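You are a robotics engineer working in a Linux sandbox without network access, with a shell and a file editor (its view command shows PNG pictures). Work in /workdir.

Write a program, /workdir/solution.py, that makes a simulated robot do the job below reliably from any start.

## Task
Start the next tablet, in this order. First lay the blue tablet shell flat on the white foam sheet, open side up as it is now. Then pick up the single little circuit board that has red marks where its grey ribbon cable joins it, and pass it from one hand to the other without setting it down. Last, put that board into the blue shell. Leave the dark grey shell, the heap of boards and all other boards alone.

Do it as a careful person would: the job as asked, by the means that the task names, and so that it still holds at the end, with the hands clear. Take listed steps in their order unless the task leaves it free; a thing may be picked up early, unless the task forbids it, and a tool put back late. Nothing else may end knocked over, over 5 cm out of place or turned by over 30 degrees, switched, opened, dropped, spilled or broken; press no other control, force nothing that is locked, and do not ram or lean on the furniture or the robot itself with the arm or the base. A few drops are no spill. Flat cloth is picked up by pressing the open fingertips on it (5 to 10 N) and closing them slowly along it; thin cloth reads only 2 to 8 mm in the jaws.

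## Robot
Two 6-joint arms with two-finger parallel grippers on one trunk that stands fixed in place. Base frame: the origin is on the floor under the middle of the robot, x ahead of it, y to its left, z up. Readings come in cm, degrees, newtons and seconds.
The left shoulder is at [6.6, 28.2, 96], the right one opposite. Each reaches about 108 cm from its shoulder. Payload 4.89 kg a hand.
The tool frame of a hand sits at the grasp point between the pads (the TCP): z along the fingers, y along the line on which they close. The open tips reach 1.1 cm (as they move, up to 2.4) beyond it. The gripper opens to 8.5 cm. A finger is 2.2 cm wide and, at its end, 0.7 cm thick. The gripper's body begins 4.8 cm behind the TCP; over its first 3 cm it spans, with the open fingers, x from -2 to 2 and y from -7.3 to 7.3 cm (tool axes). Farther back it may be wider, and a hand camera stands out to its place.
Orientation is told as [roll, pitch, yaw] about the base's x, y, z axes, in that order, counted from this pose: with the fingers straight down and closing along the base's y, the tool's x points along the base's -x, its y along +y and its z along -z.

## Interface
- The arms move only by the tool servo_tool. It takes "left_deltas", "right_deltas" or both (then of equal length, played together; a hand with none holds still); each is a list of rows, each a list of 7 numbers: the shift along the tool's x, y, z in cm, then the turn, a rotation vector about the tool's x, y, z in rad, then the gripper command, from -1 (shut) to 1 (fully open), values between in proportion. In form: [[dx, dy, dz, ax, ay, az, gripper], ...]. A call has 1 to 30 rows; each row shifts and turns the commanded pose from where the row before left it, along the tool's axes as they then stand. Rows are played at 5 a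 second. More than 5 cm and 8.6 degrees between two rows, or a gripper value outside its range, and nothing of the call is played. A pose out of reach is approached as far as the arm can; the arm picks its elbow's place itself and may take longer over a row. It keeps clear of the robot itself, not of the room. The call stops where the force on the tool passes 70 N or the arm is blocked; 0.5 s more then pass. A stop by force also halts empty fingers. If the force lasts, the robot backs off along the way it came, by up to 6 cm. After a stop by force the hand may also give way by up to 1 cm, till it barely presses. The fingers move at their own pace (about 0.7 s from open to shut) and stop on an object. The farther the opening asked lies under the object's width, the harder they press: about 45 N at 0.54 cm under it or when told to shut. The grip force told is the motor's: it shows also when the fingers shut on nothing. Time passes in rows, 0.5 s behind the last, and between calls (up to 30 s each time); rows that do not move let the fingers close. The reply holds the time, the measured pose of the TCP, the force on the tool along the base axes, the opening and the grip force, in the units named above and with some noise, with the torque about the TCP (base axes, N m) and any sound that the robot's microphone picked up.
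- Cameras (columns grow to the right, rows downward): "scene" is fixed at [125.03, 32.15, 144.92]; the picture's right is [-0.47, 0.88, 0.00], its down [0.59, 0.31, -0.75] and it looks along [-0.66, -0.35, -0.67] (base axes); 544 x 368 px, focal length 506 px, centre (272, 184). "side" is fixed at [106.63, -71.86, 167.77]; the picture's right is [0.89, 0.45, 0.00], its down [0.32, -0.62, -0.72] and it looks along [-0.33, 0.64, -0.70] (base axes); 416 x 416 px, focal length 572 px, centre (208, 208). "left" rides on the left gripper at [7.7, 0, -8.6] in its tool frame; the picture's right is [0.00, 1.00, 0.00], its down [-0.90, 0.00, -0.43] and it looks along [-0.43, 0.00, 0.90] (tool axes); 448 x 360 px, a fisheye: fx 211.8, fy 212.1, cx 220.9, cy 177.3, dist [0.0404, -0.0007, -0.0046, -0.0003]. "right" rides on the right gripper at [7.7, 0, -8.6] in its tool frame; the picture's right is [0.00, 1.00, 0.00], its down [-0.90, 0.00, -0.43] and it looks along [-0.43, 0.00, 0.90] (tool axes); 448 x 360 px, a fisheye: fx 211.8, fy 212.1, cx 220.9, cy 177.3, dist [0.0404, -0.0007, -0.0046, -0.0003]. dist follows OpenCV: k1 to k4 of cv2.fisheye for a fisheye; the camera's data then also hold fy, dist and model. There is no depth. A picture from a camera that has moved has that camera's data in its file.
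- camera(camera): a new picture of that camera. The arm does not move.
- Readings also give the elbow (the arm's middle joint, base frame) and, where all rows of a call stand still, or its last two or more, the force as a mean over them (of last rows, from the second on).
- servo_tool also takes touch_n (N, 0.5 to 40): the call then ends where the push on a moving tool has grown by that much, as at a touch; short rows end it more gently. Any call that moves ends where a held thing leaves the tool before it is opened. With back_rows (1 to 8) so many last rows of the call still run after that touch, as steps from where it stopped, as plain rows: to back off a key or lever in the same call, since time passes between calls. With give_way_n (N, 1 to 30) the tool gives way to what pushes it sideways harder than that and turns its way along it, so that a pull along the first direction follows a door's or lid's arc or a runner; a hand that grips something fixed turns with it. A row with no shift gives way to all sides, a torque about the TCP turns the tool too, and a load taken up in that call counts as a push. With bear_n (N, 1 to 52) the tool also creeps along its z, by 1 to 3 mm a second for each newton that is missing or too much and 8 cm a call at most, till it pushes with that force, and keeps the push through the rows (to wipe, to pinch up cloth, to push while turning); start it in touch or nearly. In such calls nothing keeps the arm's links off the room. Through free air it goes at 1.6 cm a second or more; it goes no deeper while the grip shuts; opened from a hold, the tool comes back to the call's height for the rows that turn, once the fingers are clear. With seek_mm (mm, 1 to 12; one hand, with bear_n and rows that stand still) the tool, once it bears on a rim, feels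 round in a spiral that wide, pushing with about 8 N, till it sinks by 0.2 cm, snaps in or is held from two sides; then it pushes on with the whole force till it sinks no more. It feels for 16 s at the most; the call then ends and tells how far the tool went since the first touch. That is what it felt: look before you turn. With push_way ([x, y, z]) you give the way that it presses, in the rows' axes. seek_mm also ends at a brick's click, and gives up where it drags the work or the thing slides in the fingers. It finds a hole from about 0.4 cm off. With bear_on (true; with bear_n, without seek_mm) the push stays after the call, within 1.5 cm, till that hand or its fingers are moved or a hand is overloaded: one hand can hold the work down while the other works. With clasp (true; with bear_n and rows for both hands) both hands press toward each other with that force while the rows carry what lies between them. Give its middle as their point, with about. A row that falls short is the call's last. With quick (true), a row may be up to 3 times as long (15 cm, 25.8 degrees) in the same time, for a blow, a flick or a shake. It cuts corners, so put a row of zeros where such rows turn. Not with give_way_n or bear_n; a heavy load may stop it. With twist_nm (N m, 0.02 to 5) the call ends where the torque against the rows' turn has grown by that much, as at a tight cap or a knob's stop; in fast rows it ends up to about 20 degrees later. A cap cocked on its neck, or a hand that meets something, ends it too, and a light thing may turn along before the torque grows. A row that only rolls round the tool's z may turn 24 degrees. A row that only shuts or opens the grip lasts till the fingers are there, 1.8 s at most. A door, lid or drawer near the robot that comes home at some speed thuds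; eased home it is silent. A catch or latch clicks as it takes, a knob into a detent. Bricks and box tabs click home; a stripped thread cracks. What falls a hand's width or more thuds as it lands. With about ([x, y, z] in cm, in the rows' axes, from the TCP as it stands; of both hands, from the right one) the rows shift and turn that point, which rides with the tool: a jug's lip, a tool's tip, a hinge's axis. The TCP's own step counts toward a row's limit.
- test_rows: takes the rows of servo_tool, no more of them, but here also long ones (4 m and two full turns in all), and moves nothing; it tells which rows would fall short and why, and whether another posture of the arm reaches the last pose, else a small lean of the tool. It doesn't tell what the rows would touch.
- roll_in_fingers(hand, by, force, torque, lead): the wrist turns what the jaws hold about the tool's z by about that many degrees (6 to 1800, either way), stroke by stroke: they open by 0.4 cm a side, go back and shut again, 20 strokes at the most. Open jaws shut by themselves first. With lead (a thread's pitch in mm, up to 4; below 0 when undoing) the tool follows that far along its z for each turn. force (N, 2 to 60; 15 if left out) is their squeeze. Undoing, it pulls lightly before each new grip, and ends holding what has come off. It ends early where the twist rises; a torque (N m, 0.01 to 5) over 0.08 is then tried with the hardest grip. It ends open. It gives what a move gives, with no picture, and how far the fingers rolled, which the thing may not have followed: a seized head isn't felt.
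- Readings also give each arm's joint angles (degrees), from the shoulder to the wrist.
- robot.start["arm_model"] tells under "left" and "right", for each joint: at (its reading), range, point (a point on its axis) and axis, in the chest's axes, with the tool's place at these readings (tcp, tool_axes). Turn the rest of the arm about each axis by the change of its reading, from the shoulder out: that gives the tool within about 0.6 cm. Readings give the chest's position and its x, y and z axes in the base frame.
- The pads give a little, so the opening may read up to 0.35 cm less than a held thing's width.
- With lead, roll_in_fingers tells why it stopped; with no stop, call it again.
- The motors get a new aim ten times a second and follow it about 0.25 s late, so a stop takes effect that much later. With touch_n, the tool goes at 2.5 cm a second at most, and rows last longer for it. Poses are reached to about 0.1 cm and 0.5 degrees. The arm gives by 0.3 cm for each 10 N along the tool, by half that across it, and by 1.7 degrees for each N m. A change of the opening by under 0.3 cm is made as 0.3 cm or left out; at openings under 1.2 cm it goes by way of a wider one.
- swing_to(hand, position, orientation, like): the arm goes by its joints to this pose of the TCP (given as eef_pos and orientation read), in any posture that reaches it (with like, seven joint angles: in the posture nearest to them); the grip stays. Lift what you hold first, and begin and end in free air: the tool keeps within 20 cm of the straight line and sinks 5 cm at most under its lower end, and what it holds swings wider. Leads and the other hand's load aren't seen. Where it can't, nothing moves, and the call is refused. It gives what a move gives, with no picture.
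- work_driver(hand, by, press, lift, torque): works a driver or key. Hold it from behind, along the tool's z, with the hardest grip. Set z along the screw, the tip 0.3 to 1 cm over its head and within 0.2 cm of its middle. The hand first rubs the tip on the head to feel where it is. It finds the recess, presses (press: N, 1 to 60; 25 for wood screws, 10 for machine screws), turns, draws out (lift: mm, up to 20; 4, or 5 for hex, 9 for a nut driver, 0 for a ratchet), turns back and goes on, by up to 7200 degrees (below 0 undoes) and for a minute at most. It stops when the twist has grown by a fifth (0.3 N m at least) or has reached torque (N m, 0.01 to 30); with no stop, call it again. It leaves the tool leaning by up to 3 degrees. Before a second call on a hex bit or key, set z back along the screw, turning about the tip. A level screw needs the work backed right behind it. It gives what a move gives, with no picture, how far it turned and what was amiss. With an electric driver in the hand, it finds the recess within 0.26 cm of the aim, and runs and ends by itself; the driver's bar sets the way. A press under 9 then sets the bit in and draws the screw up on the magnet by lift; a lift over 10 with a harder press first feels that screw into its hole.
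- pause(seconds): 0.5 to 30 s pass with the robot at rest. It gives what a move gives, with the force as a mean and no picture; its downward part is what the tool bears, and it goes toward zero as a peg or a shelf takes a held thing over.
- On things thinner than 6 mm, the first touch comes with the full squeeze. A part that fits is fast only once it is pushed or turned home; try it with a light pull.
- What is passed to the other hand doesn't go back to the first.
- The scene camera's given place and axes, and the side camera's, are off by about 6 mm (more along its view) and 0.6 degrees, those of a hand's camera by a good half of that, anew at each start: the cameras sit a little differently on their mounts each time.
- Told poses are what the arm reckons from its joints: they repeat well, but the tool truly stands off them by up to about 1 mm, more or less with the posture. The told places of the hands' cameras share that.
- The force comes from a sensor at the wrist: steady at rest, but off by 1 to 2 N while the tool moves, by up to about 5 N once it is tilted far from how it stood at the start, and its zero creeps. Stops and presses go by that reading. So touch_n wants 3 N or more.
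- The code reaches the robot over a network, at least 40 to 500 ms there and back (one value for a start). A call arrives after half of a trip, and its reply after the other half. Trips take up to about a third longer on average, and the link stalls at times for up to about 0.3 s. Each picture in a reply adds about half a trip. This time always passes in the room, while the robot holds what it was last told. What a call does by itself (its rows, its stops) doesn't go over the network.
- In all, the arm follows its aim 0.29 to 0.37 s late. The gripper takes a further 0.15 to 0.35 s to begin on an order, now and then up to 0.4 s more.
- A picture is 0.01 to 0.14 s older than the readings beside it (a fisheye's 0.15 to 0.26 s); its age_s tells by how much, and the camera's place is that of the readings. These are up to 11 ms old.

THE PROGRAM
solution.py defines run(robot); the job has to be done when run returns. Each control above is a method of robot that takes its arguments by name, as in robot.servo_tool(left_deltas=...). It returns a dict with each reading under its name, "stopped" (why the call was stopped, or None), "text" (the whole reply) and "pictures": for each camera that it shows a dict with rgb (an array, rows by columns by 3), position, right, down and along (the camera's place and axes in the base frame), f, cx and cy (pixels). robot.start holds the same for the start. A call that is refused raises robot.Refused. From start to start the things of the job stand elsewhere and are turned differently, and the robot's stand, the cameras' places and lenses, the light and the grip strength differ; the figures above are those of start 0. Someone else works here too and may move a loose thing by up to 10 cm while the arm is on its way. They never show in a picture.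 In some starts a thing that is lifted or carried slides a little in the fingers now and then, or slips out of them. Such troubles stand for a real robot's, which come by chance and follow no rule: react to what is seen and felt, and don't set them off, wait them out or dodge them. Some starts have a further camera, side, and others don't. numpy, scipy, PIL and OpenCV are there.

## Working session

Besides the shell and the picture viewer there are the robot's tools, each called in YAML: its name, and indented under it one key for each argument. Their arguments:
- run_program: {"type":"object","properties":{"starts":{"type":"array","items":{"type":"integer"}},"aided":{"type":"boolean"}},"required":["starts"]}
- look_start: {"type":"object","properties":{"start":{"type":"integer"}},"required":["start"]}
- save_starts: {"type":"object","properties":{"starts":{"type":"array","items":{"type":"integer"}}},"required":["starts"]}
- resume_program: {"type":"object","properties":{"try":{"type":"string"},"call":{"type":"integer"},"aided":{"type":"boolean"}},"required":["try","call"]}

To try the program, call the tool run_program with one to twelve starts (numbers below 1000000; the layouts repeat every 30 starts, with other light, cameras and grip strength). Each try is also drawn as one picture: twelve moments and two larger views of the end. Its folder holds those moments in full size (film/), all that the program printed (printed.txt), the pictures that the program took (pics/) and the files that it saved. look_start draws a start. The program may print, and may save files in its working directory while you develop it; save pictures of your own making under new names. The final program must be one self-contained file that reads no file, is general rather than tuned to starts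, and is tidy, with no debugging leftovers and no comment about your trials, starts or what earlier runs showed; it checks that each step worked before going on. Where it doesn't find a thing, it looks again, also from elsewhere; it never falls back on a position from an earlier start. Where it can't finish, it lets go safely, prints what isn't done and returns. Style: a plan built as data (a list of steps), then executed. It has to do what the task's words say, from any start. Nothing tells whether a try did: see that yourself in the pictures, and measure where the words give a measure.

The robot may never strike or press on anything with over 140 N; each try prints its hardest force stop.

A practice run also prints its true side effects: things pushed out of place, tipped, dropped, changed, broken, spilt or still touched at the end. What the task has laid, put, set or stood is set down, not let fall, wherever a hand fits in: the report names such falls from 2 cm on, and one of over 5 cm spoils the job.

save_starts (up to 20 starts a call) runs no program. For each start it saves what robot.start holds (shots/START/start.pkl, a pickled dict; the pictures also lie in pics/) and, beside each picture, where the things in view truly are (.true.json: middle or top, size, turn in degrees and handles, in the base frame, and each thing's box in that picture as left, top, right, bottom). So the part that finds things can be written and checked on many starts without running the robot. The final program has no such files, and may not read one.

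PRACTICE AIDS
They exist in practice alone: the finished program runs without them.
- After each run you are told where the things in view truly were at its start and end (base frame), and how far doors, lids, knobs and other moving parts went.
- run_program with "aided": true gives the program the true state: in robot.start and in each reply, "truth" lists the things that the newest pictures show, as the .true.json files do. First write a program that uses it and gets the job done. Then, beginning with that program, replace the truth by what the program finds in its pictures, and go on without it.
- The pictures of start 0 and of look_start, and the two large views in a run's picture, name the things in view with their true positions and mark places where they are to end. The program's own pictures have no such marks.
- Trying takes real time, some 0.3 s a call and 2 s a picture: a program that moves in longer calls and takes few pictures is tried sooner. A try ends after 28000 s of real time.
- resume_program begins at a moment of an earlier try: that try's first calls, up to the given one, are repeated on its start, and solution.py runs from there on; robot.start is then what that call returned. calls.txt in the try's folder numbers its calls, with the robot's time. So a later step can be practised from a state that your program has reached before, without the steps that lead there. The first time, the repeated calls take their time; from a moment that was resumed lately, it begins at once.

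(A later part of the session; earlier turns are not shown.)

```bash
cd /workdir && cat build.sh && wc -l src/*.py && cat src/a_geometry.py src/b_vision.py
```

```text
#!/bin/sh
# build.sh [dev]
cd /workdir; cat src/[a-e]_*.py > solution.py; [ "$1" = dev ] && cat dev/harness.py >> solution.py; python3 -c "import solution"; wc -l solution.py
  159 src/a_geometry.py
  283 src/b_vision.py
  162 src/c_planner.py
  130 src/d_arms.py
  463 src/e_job.py
 1197 total
"""Start the next tablet: shell onto the foam, board from hand to hand, board into the shell.

Lengths are in cm, angles in degrees, poses are 4x4 matrices in the base frame.
"""
from collections import namedtuple
from operator import attrgetter

import cv2
import numpy as np
from scipy import ndimage, sparse
from scipy.sparse.csgraph import dijkstra
from scipy.spatial.transform import Rotation

# ---------------------------------------------------------------- geometry

BENCH_Z = 76.0
DOWN = np.diag([-1.0, 1.0, -1.0, 1.0])


class Setback(Exception):
    """A step did not come out as it should."""


def pose(x=0.0, y=0.0, z=0.0, yaw=0.0, pitch=0.0, roll=0.0):
    """A pose, or an array of poses if the arguments are arrays."""
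    values = np.stack(np.broadcast_arrays(x, y, z, roll, pitch, yaw), -1).astype(float)
    flat = values.reshape(-1, 6)
    result = np.tile(np.eye(4), (len(flat), 1, 1))
    result[:, :3, :3] = Rotation.from_euler("xyz", flat[:, 3:], degrees=True).as_matrix()
    result[:, :3, 3] = flat[:, :3]
    return result.reshape(values.shape[:-1] + (4, 4))


def place_of(frame):
    return frame[..., :3, 3]


def yaw_of(frame):
    return np.degrees(np.arctan2(frame[..., 1, 0], frame[..., 0, 0]))


def tilt_of(frame):
    return np.degrees(np.arccos(np.clip(frame[..., 2, 2], -1, 1)))


def wrap(angle, period=360):
    return (angle + period / 2) % period - period / 2


def between(first, second):
    """The second pose as seen from the first."""
    return np.linalg.inv(first) @ second


def apply(frame, points):
    """Points (n x 3) given in a frame, or in each of many frames, in base coordinates."""
    return np.asarray(points, float) @ np.swapaxes(frame[..., :3, :3], -1, -2) + frame[..., None, :3, 3]


def difference(first, second):
    """Distance and angle from one pose to another."""
    step = between(first, second)
    return np.linalg.norm(place_of(step)), np.degrees(Rotation.from_matrix(step[:3, :3]).magnitude())


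def blend(first, second, share):
    step = between(first, second)
    part = pose(*(share * place_of(step)))
    part[:3, :3] = Rotation.from_rotvec(share * Rotation.from_matrix(step[:3, :3]).as_rotvec()).as_matrix()
    return first @ part


def raised(frame, height):
    return pose(z=height) @ frame


def box_distance(points, low, high):
    """Distance of points from a box along the axes; negative inside."""
    excess = np.maximum(np.asarray(low) - points, points - np.asarray(high))
    return np.linalg.norm(np.maximum(excess, 0), axis=-1) + np.minimum(excess.max(-1), 0)


# ---------------------------------------------------------------- the arms' reach and room

SIDE = {"left": 1, "right": -1}
ARM_BASE = np.array([6.0, 42.0, 96.0])
WRIST_TO_TCP, WRIST_LINK, WRIST_OFFSET = 24.2, 10.0, 13.4
MAX_SPAN, MAX_SPIN = 80.5, 172.0
HAND_CAMERA = np.array([7.7, 0.0, -8.6])
HAND_BALLS = np.array([[7.7, 0, -8.6, 2.2], [-4.8, 0, -9.0, 2.6], [0, 4.5, -6.0, 2.4], [0, -4.5, -6.0, 2.4],
                       [0, 0, -10.0, 4.2], [0, 0, -17.0, 4.5]])
JOINT_RADIUS = 5.5
Posture = namedtuple("Posture", "span heading spin joints")


def tip_reach(opening):
    """How far the fingertips stand beyond the TCP; they swing on an arc as they close."""
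    link = 5.715
    return 2.4 - link + np.sqrt(link ** 2 - (opening / 2 - 0.6) ** 2)


def fingers_on(x, y, z, yaw, lean, opening):
    """The tool pose whose lowest fingertip corners flank a point.

    The fingers close across the direction yaw, the camera sits against it, and so does a positive lean.
    """
    corner = pose(1.1 * np.sign(lean), 0, tip_reach(opening))
    return pose(x, y, z, yaw, -lean) @ DOWN @ np.linalg.inv(corner)


def both_ways(x, y, z, yaw, lean, opening):
    """The same place of the fingers with the camera on either side."""
    return [fingers_on(x, y, z, yaw + 180, -lean, opening), fingers_on(x, y, z, yaw, lean, opening)]


def posture(hand, tool):
    """The arm's stretch, heading, last joint and wrist joints' places for tool poses."""
    side = SIDE[hand]
    base = ARM_BASE * [1, side, 1]
    wrist = place_of(tool) - WRIST_TO_TCP * tool[..., :3, 2]
    x, y = wrist[..., 0] - base[0], wrist[..., 1] - base[1]
    heading = np.arctan2(y, x) + side * np.arcsin(np.minimum(WRIST_OFFSET / np.hypot(x, y), 1))
    across = np.stack([-np.sin(heading), np.cos(heading), np.zeros_like(heading)], -1)
    link = np.cross(tool[..., :3, 2], across)
    link /= np.linalg.norm(link, axis=-1, keepdims=True)
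    inner = wrist - WRIST_LINK * link
    outer = inner + side * WRIST_OFFSET * across
    spin = np.arctan2(-(link * tool[..., :3, 1]).sum(-1), -(link * tool[..., :3, 0]).sum(-1))
    return Posture(np.linalg.norm(outer - base, axis=-1), np.degrees(heading), np.degrees(spin),
                   np.stack([wrist, inner, outer], -2))


def leeway(hand, tool, obstacles=()):
    """The least of the arm's reserves in reach, wrist turn and room; negative if a pose is unfit."""
    arm = posture(hand, tool)
    centres = np.concatenate([apply(tool, HAND_BALLS[:, :3]), arm.joints], -2)
    radii = np.append(HAND_BALLS[:, 3], [JOINT_RADIUS] * 3)
    reserves = [MAX_SPAN - arm.span, (MAX_SPIN - np.abs(arm.spin)) / 5,
                (centres[..., 2] - radii).min(-1) - BENCH_Z - 2.5]
    reserves += [(box_distance(centres, low, high) - radii).min(-1) for low, high in obstacles]
    return np.min(reserves, axis=0)


def sweep(hand, start, end, count):
    """Poses on a straight way from start to end, turning the way that the wrist's range allows."""
    def split(tool):
        axis = np.cross([0, 0, -1], tool[:3, 2])
        lean = axis / np.sinc(np.arccos(np.clip(-tool[2, 2], -1, 1)) / np.pi)
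        yaw = yaw_of(Rotation.from_rotvec(-lean).as_matrix() @ (tool @ DOWN)[:3, :3])
        arm = posture(hand, tool)
        unwound = arm.heading + arm.spin
        return np.concatenate([place_of(tool), [unwound + wrap(yaw - unwound)], lean])

    values = np.linspace(split(start), split(end), count + 1)[1:]
    poses = pose(*values[:, :4].T) @ DOWN
    poses[:, :3, :3] = Rotation.from_rotvec(values[:, 4:]).as_matrix() @ poses[:, :3, :3]
    return poses


# ---------------------------------------------------------------- what the things look like

def blueness(rgb):
    return np.clip(np.log((rgb[..., 2] + 8) / (rgb[..., 1] + 8)), -0.2, 0.7)


def greenness(rgb):
    return np.log((rgb[..., 1] + 8) / (rgb[..., 0] + 8))


def yellowness(rgb):
    return np.clip(np.log((rgb[..., 1] + 8) / (rgb[..., 2] + 8)), 0, 0.6)


def whiteness(rgb):
    return np.log(rgb.min(-1) + 30)


def brightness(rgb):
    return np.log(rgb.mean(-1) + 30)


def redness(rgb):
    return np.log((rgb[..., 0] + 8) / (rgb[..., 1:].max(-1) + 8))


def grid(low, high, step):
    """Points of the plane z = 0, indexed [x, y]."""
    x, y = np.meshgrid(*(np.arange(a, b + step / 2, step) for a, b in zip(low, high)), indexing="ij")
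    return np.stack([x, y, np.zeros_like(x)], -1)


def patch(points, x, y):
    return box_distance(points[..., :2], (x[0], y[0]), (x[1], y[1])) <= 0


def disc(points, centre, radius):
    return np.linalg.norm(points[..., :2] - centre, axis=-1) <= radius


FOAM_HALF, FOAM_SKEW = np.array([14.25, 9.35]), np.array([[1.0, 0.025], [0.112, 1.0]])
SHELL_HALF = np.array([7.3, 11.8])
SPONGE_HALF = np.array([4.5, 3.0])
BOARD_HALF = np.array([1.3, 2.2])
RIBBON_TIP = 14.5


def foam_distance(points):
    """Distance from the slightly skew outline of the foam, in its own frame; negative inside."""
    return box_distance(points[..., :2] @ FOAM_SKEW, -FOAM_HALF, FOAM_HALF)


def draw_foam(points):
    """A white sheet, long along x."""
    edge = foam_distance(points)
    return edge < 0, edge < 1.5


def draw_foam_border(points):
    """What still shows of the sheet when the shell lies on it."""
    edge = foam_distance(points)
    return edge < 0, np.abs(edge) < 1.0


def draw_shell(points, grey_value=0.35):
    """Blue, long along y, with a grey plate in the middle and a grey end toward -y."""
    edge = box_distance(points[..., :2], 0.8 - SHELL_HALF, SHELL_HALF - 0.8) - 0.8
    grey = (patch(points, (-6.1, 3.35), (-7.1, 6.55)) | patch(points, (-6.6, 2.1), (-11.4, -7.4))
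            | patch(points, (2.1, 7.0), (-11.4, -8.7)) | patch(points, (2.1, 3.35), (-7.9, -7.4)))
    return np.where(grey, grey_value, edge < 0), edge < 1.5


def draw_shell_blue(points):
    """The blue parts alone, for when anything may lie behind the shell."""
    return draw_shell(points, 0)


def draw_sponge(points):
    """The grass-green pad under the board, long along x."""
    edge = box_distance(points[..., :2], -SPONGE_HALF, SPONGE_HALF)
    return edge < 0, edge < 2.5


def draw_board(points):
    """A dark board with bright parts, long along y; its ribbon leaves toward +x."""
    parts = [((-1.22, 0.1), (-2.12, -1.48)), ((0.28, 1.15), (-2.12, -1.58)), ((-1.27, -0.62), (-0.4, 0.4)),
             ((-0.15, 0.55), (-0.75, 0.72)), ((-1.22, -0.24), (1.5, 2.12)), ((0.52, 1.15), (1.55, 2.12))]
    rings = [(-0.85, 1.15), (-0.85, -1.15), (0.08, 1.83)]
    ribbon = patch(points, (1.3, 4.0), (-0.4, 0.4))
    bright = np.any([patch(points, *part) for part in parts] + [disc(points, ring, 0.28) for ring in rings], 0)
    values = bright + 0.5 * patch(points, (0.85, 1.1), (-0.6, 0.6)) + 0.9 * ribbon
    weights = np.where(patch(points, (-1.3, 1.3), (-2.2, 2.2)), 1, 0.3 * patch(points, (-1.8, 4.0), (-2.7, 2.7)))
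    return values, weights


def draw_board_face(points):
    """The board alone, for when anything may lie behind it."""
    return draw_board(points)[0], patch(points, (-1.3, 1.3), (-2.2, 2.2))


def draw_marks(points):
    """The red line across the board where its ribbon joins it."""
    line = np.interp(points[..., 1], (-1.5, -0.9, 0.3, 1.6), (0.3, 0.8, 0.62, 1.0))
    return (np.abs(points[..., 0] - line) < 0.15) & (np.abs(points[..., 1]) < 1.5), patch(points, (-1.2, 1.2), (-2, 2))


class Pattern:
    """The look of a flat thing in one picture feature, on a grid in the thing's own frame.

    With any_ground, whatever shows less of the feature than the pattern's blank parts counts as blank.
    """

    def __init__(self, draw, feature, radius, step, contrast, any_ground=False):
        self.feature, self.step, self.contrast, self.any_ground = feature, step, contrast, any_ground
        self.points = grid((-radius, -radius), (radius, radius), step)
        fine = [draw(self.points + shift) for shift in grid((-step / 3,) * 2, (step / 3,) * 2, step / 3).reshape(-1, 3)]
        self.values, self.weights = np.mean(np.array(fine, np.float32), 0)


FOAM = Pattern(draw_foam, whiteness, 20.0, 0.25, 0.25)
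FOAM_BORDER = Pattern(draw_foam_border, whiteness, 20.0, 0.25, 0.25)
SHELL = Pattern(draw_shell, blueness, 15.5, 0.25, 0.06)
SHELL_BLUE = Pattern(draw_shell_blue, blueness, 15.5, 0.25, 0.06, any_ground=True)
SPONGE = Pattern(draw_sponge, yellowness, 8.5, 0.25, 0.08)
BOARD = Pattern(draw_board, brightness, 5.0, 0.1, 0.1)
BOARD_FACE = Pattern(draw_board_face, brightness, 2.5, 0.1, 0.1)
MARKS = Pattern(draw_marks, redness, 2.5, 0.1, 0.03)
FOAM_Z, SHELL_Z, SPONGE_Z = BENCH_Z + 0.05, BENCH_Z + 0.35, BENCH_Z + 3.2
BOARD_THICKNESS = 0.3
BOARD_ON_SPONGE_Z = SPONGE_Z + BOARD_THICKNESS


# ---------------------------------------------------------------- finding them in pictures

class View:
    """A picture. One from a hand's camera also knows the fingers and the mount's error in tool axes."""

    def __init__(self, picture, tool=None, opening=None, mount=None):
        self.lens, self.tool, self.opening, self.mount = picture, tool, opening, mount
        self.rgb = np.asarray(picture["rgb"], np.float32)
        self.axes = np.column_stack([picture[name] for name in ("right", "down", "along")])
        self.features = {}

    def origin(self):
        return np.asarray(self.lens["position"]) + (0 if self.tool is None else self.tool[:3, :3] @ self.mount)

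    def pixels(self, points):
        x, y, z = ((points - self.origin()) @ self.axes).T
        lens = self.lens
        if lens.get("model") == "fisheye":
            radius = np.hypot(x, y) + 1e-9
            angle = np.arctan2(radius, z)
            scale = angle * np.polyval([*lens["dist"][::-1], 1], angle ** 2) / radius
        else:
            scale = 1 / np.maximum(z, 1e-3)
        return np.array([lens["cy"] + lens.get("fy", lens["f"]) * y * scale, lens["cx"] + lens["f"] * x * scale])

    def sample(self, feature, points):
        if feature not in self.features:
            self.features[feature] = feature(self.rgb)
        return ndimage.map_coordinates(self.features[feature], self.pixels(points), order=1, mode="nearest")

    def sees(self, points):
        """Which points lie in the picture and not behind the camera's own gripper."""
        rows, columns = self.pixels(points)
        height, width = self.rgb.shape[:2]
        seen = (rows > 1) & (rows < height - 2) & (columns > 1) & (columns < width - 2)
        if self.tool is None:
            return seen
        seen &= np.hypot(rows - self.lens["cy"], columns - self.lens["cx"]) < 0.51 * width
        eye = HAND_CAMERA + self.mount
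        rays = apply(np.linalg.inv(self.tool), points) - eye
        rays[:, 1] = np.abs(rays[:, 1] + eye[1])
        eye[1] = 0
        inner, tip = self.opening / 2, tip_reach(self.opening)
        for low, high in [((-1.4, inner - 0.1, -6), (1.4, inner + 1.3, tip + 0.3)),
                          ((-2.0, inner - 0.1, -9), (2.0, inner + 3.6, tip - 4.0)),
                          ((-2.2, min(inner, 2.0) - 0.1, -12), (2.2, 8, tip - 6.8)),
                          ((-3.5, -1, -12), (3.5, 4.5, -6.2))]:
            shares = np.sort([(low - eye) / (rays + 1e-9), (high - eye) / (rays + 1e-9)], 0)
            seen &= shares[0].max(-1) > np.minimum(shares[1].min(-1), 1)
        return seen


def top_views(views, feature, points):
    """A feature of each view laid out on a grid of points; NaN where the view does not show them."""
    flat = points.reshape(-1, 3)
    layers = [np.where(view.sees(flat), view.sample(feature, flat), np.nan) for view in views]
    return np.ma.masked_invalid(np.reshape(layers, (len(views),) + points.shape[:2]))


def search(pattern, views, low, high, z, count=1, coarse=2):
    """The poses in a level rectangle where the views, taken together, look most like the pattern."""
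    step = coarse * pattern.step
    border = len(pattern.values) // 2 * pattern.step
    points = grid(np.subtract(low, border), np.add(high, border), step) + [0, 0, z]
    merged = np.ma.median(top_views(views, pattern.feature, points), 0)
    if not merged.count():
        return []
    image = ndimage.gaussian_filter(merged.filled(np.ma.median(merged)), 0.6).astype(np.float32)
    yaws = np.arange(0, 360, 6)
    smooth = ndimage.gaussian_filter(pattern.values, 0.7 * coarse)
    scores = []
    for yaw in yaws:
        values, weights = (ndimage.rotate(layer, yaw, reshape=False, order=1)[::coarse, ::coarse]
                           for layer in (smooth, pattern.weights))
        weights = weights / weights.sum()
        values = values - (weights * values).sum()
        mean, square, product = (cv2.matchTemplate(a, b, cv2.TM_CCORR) for a, b in
                                 ((image, weights), (image ** 2, weights), (image, weights * values)))
        spread = np.maximum(square - mean ** 2, 0) + pattern.contrast ** 2
        scores.append(product / np.sqrt(spread * (weights * values ** 2).sum()))
    best, turn = np.max(scores, 0), np.argmax(scores, 0)
    peaks = np.argwhere(best == ndimage.maximum_filter(best, int(border / step)))
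    peaks = sorted(map(tuple, peaks), key=lambda peak: -best[peak])[:count]
    return [pose(*(np.asarray(low) + step * np.array(peak)), z, yaws[turn[peak]]) for peak in peaks]


Sighting = namedtuple("Sighting", "pose score seen")
score_of = attrgetter("score")
LYING = (3.0, 3.0, 0, 15.0, 0, 0)


def mismatch(pattern, view, frame, weights, blur):
    """The difference of picture and pattern, both blurred, freed of shading and brought to unit contrast."""
    used = weights > 0
    picture = np.zeros_like(weights)
    picture[used] = view.sample(pattern.feature, apply(frame, pattern.points[used]))
    blank = picture[used & (pattern.values == 0)]
    if pattern.any_ground and blank.size:
        picture = np.maximum(picture, np.percentile(blank, 70))
    cover = cv2.GaussianBlur(weights, (0, 0), blur)[used]
    share = weights[used] / weights.sum()
    ramps = pattern.points[used] + [0, 0, 1]
    layers = []
    for layer, floor in ((picture, pattern.contrast / 3), (pattern.values, 0.02)):
        layer = cv2.GaussianBlur(layer * weights, (0, 0), blur)[used] / cover
        layer = layer - ramps @ np.linalg.solve(ramps.T * share @ ramps, ramps.T @ (share * layer))
        layers.append(layer / np.sqrt(share @ layer ** 2 + floor ** 2))
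    return layers[0] - layers[1], share @ (layers[0] * layers[1])


def fit(pattern, views, guess, freedom=LYING, mount=None, blurs=(3.0, 1.5), pivot=np.eye(4)):
    """Move the pattern from a guess till it matches the views best.

    freedom tells how far each of x, y, z, yaw, pitch and roll may be expected to change, at a pivot
    in the thing's own frame. A camera mount that is given is adjusted along, in place.
    """
    spreads = np.append(freedom, [0 if mount is None else 0.5] * 3)
    free = np.flatnonzero(spreads)
    steps = np.array([0.02] * 3 + [0.3] * 3 + [0.02] * 3)
    state = np.append(np.zeros(6), np.zeros(3) if mount is None else mount)

    def moved(values):
        return guess @ pivot @ pose(*values[:6]) @ np.linalg.inv(pivot)

    def compare(values, shown, blur):
        if mount is not None:
            mount[:] = values[6:]
        results = [mismatch(pattern, view, moved(values), weights, blur) for view, weights in shown]
        return np.concatenate([result[0] for result in results]), [result[1] for result in results]

    for blur in blurs:
        points = apply(moved(state), pattern.points.reshape(-1, 3))
        shown = [(view, pattern.weights * view.sees(points).reshape(pattern.weights.shape)) for view in views]
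        shown = [(view, weights) for view, weights in shown if weights.sum() > 0.2 * pattern.weights.sum()]
        if not shown:
            return Sighting(guess, 0.0, 0.0)
        weight = np.concatenate([weights[weights > 0] for _, weights in shown]) / blur ** 2
        for _ in range(8):
            error = compare(state, shown, blur)[0]
            slopes = np.array([(compare(state + steps * np.eye(9)[i], shown, blur)[0] - error) / steps[i] for i in free])
            trusted = slopes * weight / (1 + (error / 0.7) ** 2)
            prior = 1 / spreads[free] ** 2
            change = np.linalg.solve(trusted @ slopes.T + np.diag(prior), trusted @ error + prior * state[free])
            state[free] -= change
            if np.all(np.abs(change) < steps[free] / 2):
                break
    scores = compare(state, shown, blurs[-1])[1]
    seen = [weights.sum() / pattern.weights.sum() for _, weights in shown]
    return Sighting(moved(state), np.average(scores, weights=seen), max(seen))
```

```bash
cd /workdir && cat src/c_planner.py src/d_arms.py
```

```text
# ---------------------------------------------------------------- the shell's way to the foam

WORK_AREA = (50.0, -35.0), (120.0, 45.0)
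BENCH_DEPTH = 37.0
SHELL_FLOOR = 0.1
SHELL_OUTLINE = np.array([(x, y, 0) for x in np.linspace(-1, 1, 11) * SHELL_HALF[0]
                          for y in np.linspace(-1, 1, 17) * SHELL_HALF[1]
                          if abs(x) == SHELL_HALF[0] or abs(y) == SHELL_HALF[1]])
# Where the wall can be pinched: on a clip of a long wall, or between the bosses of a short one.
# Each spot has a pose along the wall, a cost, and the leans that keep the fingers off the bosses.
Spot = namedtuple("Spot", "pose cost leans")
ONE_WAY, BOTH_WAYS = (0, -12, -24), (0, -12, 12, -24, 24)
WALL_SPOTS = [Spot(pose(7.2, -1.85, 0, 90), 2, ONE_WAY), Spot(pose(7.2, -5.2, 0, 90), 0, BOTH_WAYS),
              Spot(pose(-7.2, 1.5, 0, 90), 0, BOTH_WAYS), Spot(pose(-7.2, 4.85, 0, 90), 2, ONE_WAY),
              Spot(pose(-0.2, -11.7), 12, BOTH_WAYS), Spot(pose(4.6, -11.7), 16, BOTH_WAYS),
              Spot(pose(0.4, 11.7), 30, BOTH_WAYS)]
Pinch = namedtuple("Pinch", "hand spot tool cost")
Leg = namedtuple("Leg", "pinch path")
PINCHES = [Pinch(hand, index, spot.pose @ tool, 20 + spot.cost + lean ** 2 / 40)
           for hand in SIDE for index, spot in enumerate(WALL_SPOTS) for lean in spot.leans
           for tool in both_ways(-0.4 * np.sign(lean), 0, BENCH_Z + SHELL_FLOOR - SHELL_Z, 0, lean, 2.0)]


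def shell_poses(states):
    return pose(states[..., 0], states[..., 1], SHELL_Z, states[..., 2])


class Bench:
    """Where the bench is free, as the pictures show it."""

    STEP = 0.5

    def __init__(self, views, foam, shell, board):
        self.foam, self.board = foam, board
        points = grid(*WORK_AREA, self.STEP) + [0, 0, BENCH_Z]
        in_foam, in_shell, in_board = (apply(np.linalg.inv(frame), points) for frame in (foam, shell, board))
        on_foam = foam_distance(in_foam)
        on_shell = box_distance(in_shell[..., :2], -SHELL_HALF, SHELL_HALF)
        # Glare moves with the viewpoint, so it is enough that one view shows the bench's green.
        green = top_views(views, greenness, points).max(0)
        blue = np.ma.median(top_views(views, blueness, points), 0)
        white = np.ma.median(green[(on_foam < -1) & (on_shell > 1)])
        bare = ((green > white + 0.2) & (blue < np.ma.median(blue) + 0.25)).filled(False)
        self.edge = points[np.argmax(bare.mean(1) > 0.35), 0, 0]
        free = (bare | (on_foam < 1.5) | (on_shell < 1.5) | (points[..., 0] < self.edge + 2)
                | (self.ribbon_distance(points) < 2))
        clutter = ndimage.binary_opening(~free, iterations=2)
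        if board[2, 3] > BENCH_Z + 2:
            clutter |= box_distance(in_board[..., :2], -SPONGE_HALF, SPONGE_HALF) < 0
        clutter[:, [0, -1]] = clutter[-1] = True
        self.clutter = self.STEP * (ndimage.distance_transform_edt(~clutter) - ndimage.distance_transform_edt(clutter))

    def clutter_distance(self, points):
        cells = np.moveaxis((points[..., :2] - WORK_AREA[0]) / self.STEP, -1, 0)
        return ndimage.map_coordinates(self.clutter, cells, order=1, mode="nearest")

    def ribbon_distance(self, points):
        return box_distance(apply(np.linalg.inv(self.board), points)[..., :2], (0, -0.5), (RIBBON_TIP, 0.5))

    def foam_distance(self, points):
        return foam_distance(apply(np.linalg.inv(self.foam), points))

    def gaps(self, shells):
        """How far the shell, in each of these poses, is from clutter, from the ribbon and from the foam."""
        outline = apply(shells, SHELL_OUTLINE)
        return [measure(outline).min(-1) for measure in (self.clutter_distance, self.ribbon_distance, self.foam_distance)]

    def effort(self, shells):
        """The cost of moving the shell through these poses."""
        clutter, ribbon, foam = self.gaps(shells)
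        under_ribbon = np.clip(3 - ribbon, 0, 1)
        return (1 + 2 * np.maximum(3 - clutter, 0) ** 2 + 2 * np.maximum(self.edge + 7 - shells[..., 0, 3], 0) ** 2
                + under_ribbon * (2 + 15 * np.clip(2.5 - foam, 0, 4)))

    def can_hold(self, pinch, shells, obstacles):
        spot = place_of(shells @ WALL_SPOTS[pinch.spot].pose)
        return ((leeway(pinch.hand, shells @ pinch.tool, obstacles) > 0.8)
                & (self.clutter_distance(spot) > 2) & (self.ribbon_distance(spot) > 3))

    def pinch_cost(self, pinch, shells):
        """Fingers have to land on the bench; on the foam they would drag it along."""
        spot = place_of(shells @ WALL_SPOTS[pinch.spot].pose)
        depth = spot[..., 0] - self.edge
        return np.where(depth > 3.5, pinch.cost + 100 * (depth > BENCH_DEPTH - 2) + 300 * (self.foam_distance(spot) < 0.7), np.inf)


def plan_leg(bench, shell, obstacles, mishaps):
    """The first carry of the cheapest series of carries that gets the shell onto the foam.

    The search runs over a lattice of shell poses, with one layer for each pinch and one for the shell at rest.
    """
    pitch = np.array([2.0, 2.0, 15.0])
    now = np.array([*place_of(shell)[:2], yaw_of(shell)])
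    low = np.array([min(bench.edge + 4, now[0]), min(bench.foam[1, 3] - 4, now[1])])
    high = np.array([max(bench.foam[0, 3], now[0]) + 5, max(bench.foam[1, 3] + 32, now[1] + 5)])
    start = np.append(np.ceil((now[:2] - low) / pitch[:2]), 0).astype(int)
    shape = (*((high - low) // pitch[:2] + 2).astype(int), 24)
    states = now + pitch * (np.moveaxis(np.indices(shape), 0, -1) - start)
    start, goals = tuple(start), []
    for turn in (90, -90):
        goal = np.array([*place_of(bench.foam)[:2], yaw_of(bench.foam) + turn])
        cell = tuple(np.round((goal - now) / pitch + start).astype(int) % shape)
        cell = cell if cell != start else (cell[0] + 1, *cell[1:])
        states[cell] = goal
        goals.append(cell)

    shells = shell_poses(states)
    effort = bench.effort(shells)
    clutter, ribbon, foam = bench.gaps(shells)
    passable = effort < 60 + effort[start]
    restful = (clutter > 3) & (ribbon > 4) & (foam > 2.5) & (states[..., 0] > bench.edge + 11)
    restful &= states[..., 0] < bench.edge + BENCH_DEPTH - 6
    restful[start] = True
    cells = np.arange(effort.size).reshape(shape)
    links = []
    for layer, pinch in enumerate(PINCHES, 1):
        held = np.zeros(shape, bool)
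        held[passable] = bench.can_hold(pinch, shells[passable], obstacles)
        nodes = cells + layer * cells.size
        for axis in range(3):
            both = held & np.roll(held, -1, axis)
            if axis < 2:
                np.moveaxis(both, axis, 0)[-1] = False
            links.append((nodes[both], np.roll(nodes, -1, axis)[both], (effort + np.roll(effort, -1, axis))[both] / 2))
        cost = np.full(shape, np.inf)
        cost[held & restful] = bench.pinch_cost(pinch, shells[held & restful]) + 25 * mishaps.count(pinch.spot)
        for goal in goals:
            cost[goal] = pinch.cost if held[goal] else np.inf
        links.append((nodes[cost < np.inf], cells[cost < np.inf], cost[cost < np.inf]))

    first, second, costs = map(np.concatenate, zip(*links))
    graph = sparse.csr_matrix((costs, (first, second)), shape=((len(PINCHES) + 1) * cells.size,) * 2)
    total, onward, _ = dijkstra(graph, directed=False, indices=[cells[goal] for goal in goals],
                                return_predecessors=True, min_only=True)
    if not np.isfinite(total[cells[start]]):
        raise Setback("no way for the shell to the foam")
    nodes = [onward[cells[start]]]
    while onward[nodes[-1]] >= cells.size:
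        nodes.append(onward[nodes[-1]])
    pinch = PINCHES[nodes[0] // cells.size - 1]
    path = states.reshape(-1, 3)[np.array(nodes) % cells.size]
    path[:, 2] = np.degrees(np.unwrap(np.radians(path[:, 2])))
    return Leg(pinch, straighten(bench, pinch, path, obstacles))


def straighten(bench, pinch, path, obstacles):
    """Pull a path taut wherever that does not make it worse."""
    for turn in range(80 if len(path) > 3 else 0):
        inner = np.arange(1 + turn % 2, len(path) - 1, 2)
        taut = (path[inner - 1] + path[inner + 1]) / 2
        better = bench.effort(shell_poses(taut)) <= np.maximum(bench.effort(shell_poses(path[inner])), 1.2)
        better &= bench.can_hold(pinch, shell_poses(taut), obstacles)
        path[inner[better]] = taut[better]
    return path


def equipment(foam):
    """Boxes around the station's tall fixtures, the tray stack and the control desk, measured from the foam."""
    origin = [*place_of(foam)[:2], BENCH_Z]
    return [np.add(box, origin) for box in (((-46, -75, 0), (-2, -33.7, 21)), ((-14, 42, 0), (30, 90, 14)))]


# ---------------------------------------------------------------- moving and looking

WIDE_OPEN, SHUT = 8.5, 0.0
TRAVEL_Z = BENCH_Z + 11
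PARKED = {"left": pose(50, 38, 106) @ DOWN, "right": pose(50, -26, 106) @ DOWN}
OTHER = {"left": "right", "right": "left"}
TOUCH_N = 4


class Arms:
    """The robot's two arms and its cameras."""

    def __init__(self, robot):
        self.robot, self.readings = robot, robot.start
        self.asked = {hand: WIDE_OPEN for hand in SIDE}
        self.mounts = {hand: np.zeros(3) for hand in SIDE}
        self.fixed_cameras = [name for name in robot.start["pictures"] if name not in SIDE]
        self.obstacles = []

    def tool(self, hand):
        roll, pitch, yaw = self.readings[hand + "_orientation"]
        return pose(*self.readings[hand + "_eef_pos"], yaw, pitch, roll) @ DOWN

    def opening(self, hand):
        return self.readings[hand + "_opening"]

    def holds(self, hand):
        """Whether something keeps the fingers from closing as far as they were told."""
        return self.opening(hand) > self.asked[hand] + 0.13

    def fits(self, hand, tools):
        return np.min(leeway(hand, np.asarray(tools), self.obstacles)) >= 0

    def look(self, camera):
        picture = self.robot.camera(camera=camera)["pictures"][camera]
        if camera not in SIDE:
            return View(picture)
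        return View(picture, self.tool(camera), self.opening(camera), self.mounts[camera])

    def play(self, hand, rows, **options):
        """Play rows. True if they ended at a touch that was asked for; any other stop is a setback."""
        for first in range(0, len(rows), 30):
            self.readings = self.robot.servo_tool(**{hand + "_deltas": rows[first:first + 30]}, **options)
            stopped = self.readings["stopped"]
            if stopped and "touch_n" in options and "as was asked" in stopped:
                return True
            if stopped:
                raise Setback(f"the {hand} arm stopped: {stopped}")
        return False

    def row(self, hand, step=np.eye(4)):
        turn = Rotation.from_matrix(step[:3, :3]).as_rotvec()
        return [float(value) for value in (*place_of(step), *turn, 2 * self.asked[hand] / WIDE_OPEN - 1)]

    def follow(self, hand, poses, pace=2.0, **options):
        """Move through the poses by at most pace cm a row, and come to rest."""
        way = [self.tool(hand)]
        for target in poses:
            start = way[-1]
            distance, angle = difference(start, target)
            count = int(np.ceil(max(distance / pace, angle / min(2 + 3 * pace, 8)) - 0.02))
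            way += [blend(start, target, (index + 1) / count) for index in range(count)]
        rows = [self.row(hand, between(*pair)) for pair in zip(way, way[1:])]
        return self.play(hand, rows + [self.row(hand)], **options)

    def creep(self, hand, target, pace=0.5):
        """Move slowly where nothing should be met."""
        if self.follow(hand, [target], pace, touch_n=2 * TOUCH_N):
            raise Setback(f"the {hand} hand met something")

    def feel_down(self, hand, depth):
        """Sink till the tool touches. True if it did so within the depth."""
        return self.follow(hand, [raised(self.tool(hand), -depth)], 0.15, touch_n=TOUCH_N)

    def rise(self, hand, height, pace=1.0):
        self.follow(hand, [raised(self.tool(hand), height)], pace)

    def grip(self, hand, opening, steps=1):
        rows = []
        for value in np.linspace(self.asked[hand], opening, steps + 1)[1:]:
            self.asked[hand] = value
            rows.append(self.row(hand))
        self.play(hand, rows + rows[-1:] * 3)
        return self.opening(hand)

    def travel(self, hand, target, opening=None):
        """Take an empty hand to a pose in free air, over whatever lies on the bench."""
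        start = self.tool(hand)
        distance, angle = difference(start, target)
        if distance < 0.5 and angle < 2 and opening in (None, self.asked[hand]):
            return
        ways = []
        for level in (TRAVEL_Z, TRAVEL_Z + 9, TRAVEL_Z + 18):
            first, last = (raised(tool, max(level - tool[2, 3], 0)) for tool in (start, target))
            ends = np.array([first, last])
            count = int(max(difference(*ends)[0] / 3.5, np.ptp(posture(hand, ends).spin) / 7, angle / 7)) + 1
            ways.append([first, *sweep(hand, first, last, count), target])
        way = max(ways, key=lambda poses: min(np.min(leeway(hand, np.array(poses), self.obstacles)), -0.5))
        if way[0][2, 3] > start[2, 3] + 1:
            self.follow(hand, way[:1])
        self.asked[hand] = self.asked[hand] if opening is None else opening
        self.follow(hand, way[1:], 4.0)
        distance, angle = difference(self.tool(hand), target)
        if distance > 1.5 or angle > 5:
            raise Setback(f"the {hand} arm did not get where it was sent")

    def park(self, hand):
        self.travel(hand, PARKED[hand], WIDE_OPEN)

    def viewpoint(self, hand, point, distance, spin, slant=0):
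        """A tool pose from which the hand's camera sees a point, or None.

        spin turns the hand from the arm's direction; slant is the angle from straight ahead toward the fingers.
        """
        heading = np.degrees(np.arctan2(point[1] - SIDE[hand] * ARM_BASE[1], point[0] - ARM_BASE[0]))
        target = pose(*HAND_CAMERA) @ pose(pitch=-slant) @ pose(z=distance) @ pose(pitch=slant)
        for lean in range(0, 45, 5):
            tool = pose(*point, heading, -lean) @ pose(yaw=spin) @ DOWN @ np.linalg.inv(target)
            if self.fits(hand, tool):
                return tool
        return None

    def look_at(self, hand, point, distance, spin, slant=0):
        tool = self.viewpoint(hand, point, distance, spin, slant)
        if tool is None:
            raise Setback(f"the {hand} hand cannot look there")
        self.travel(hand, tool, WIDE_OPEN)
        return self.look(hand)
```

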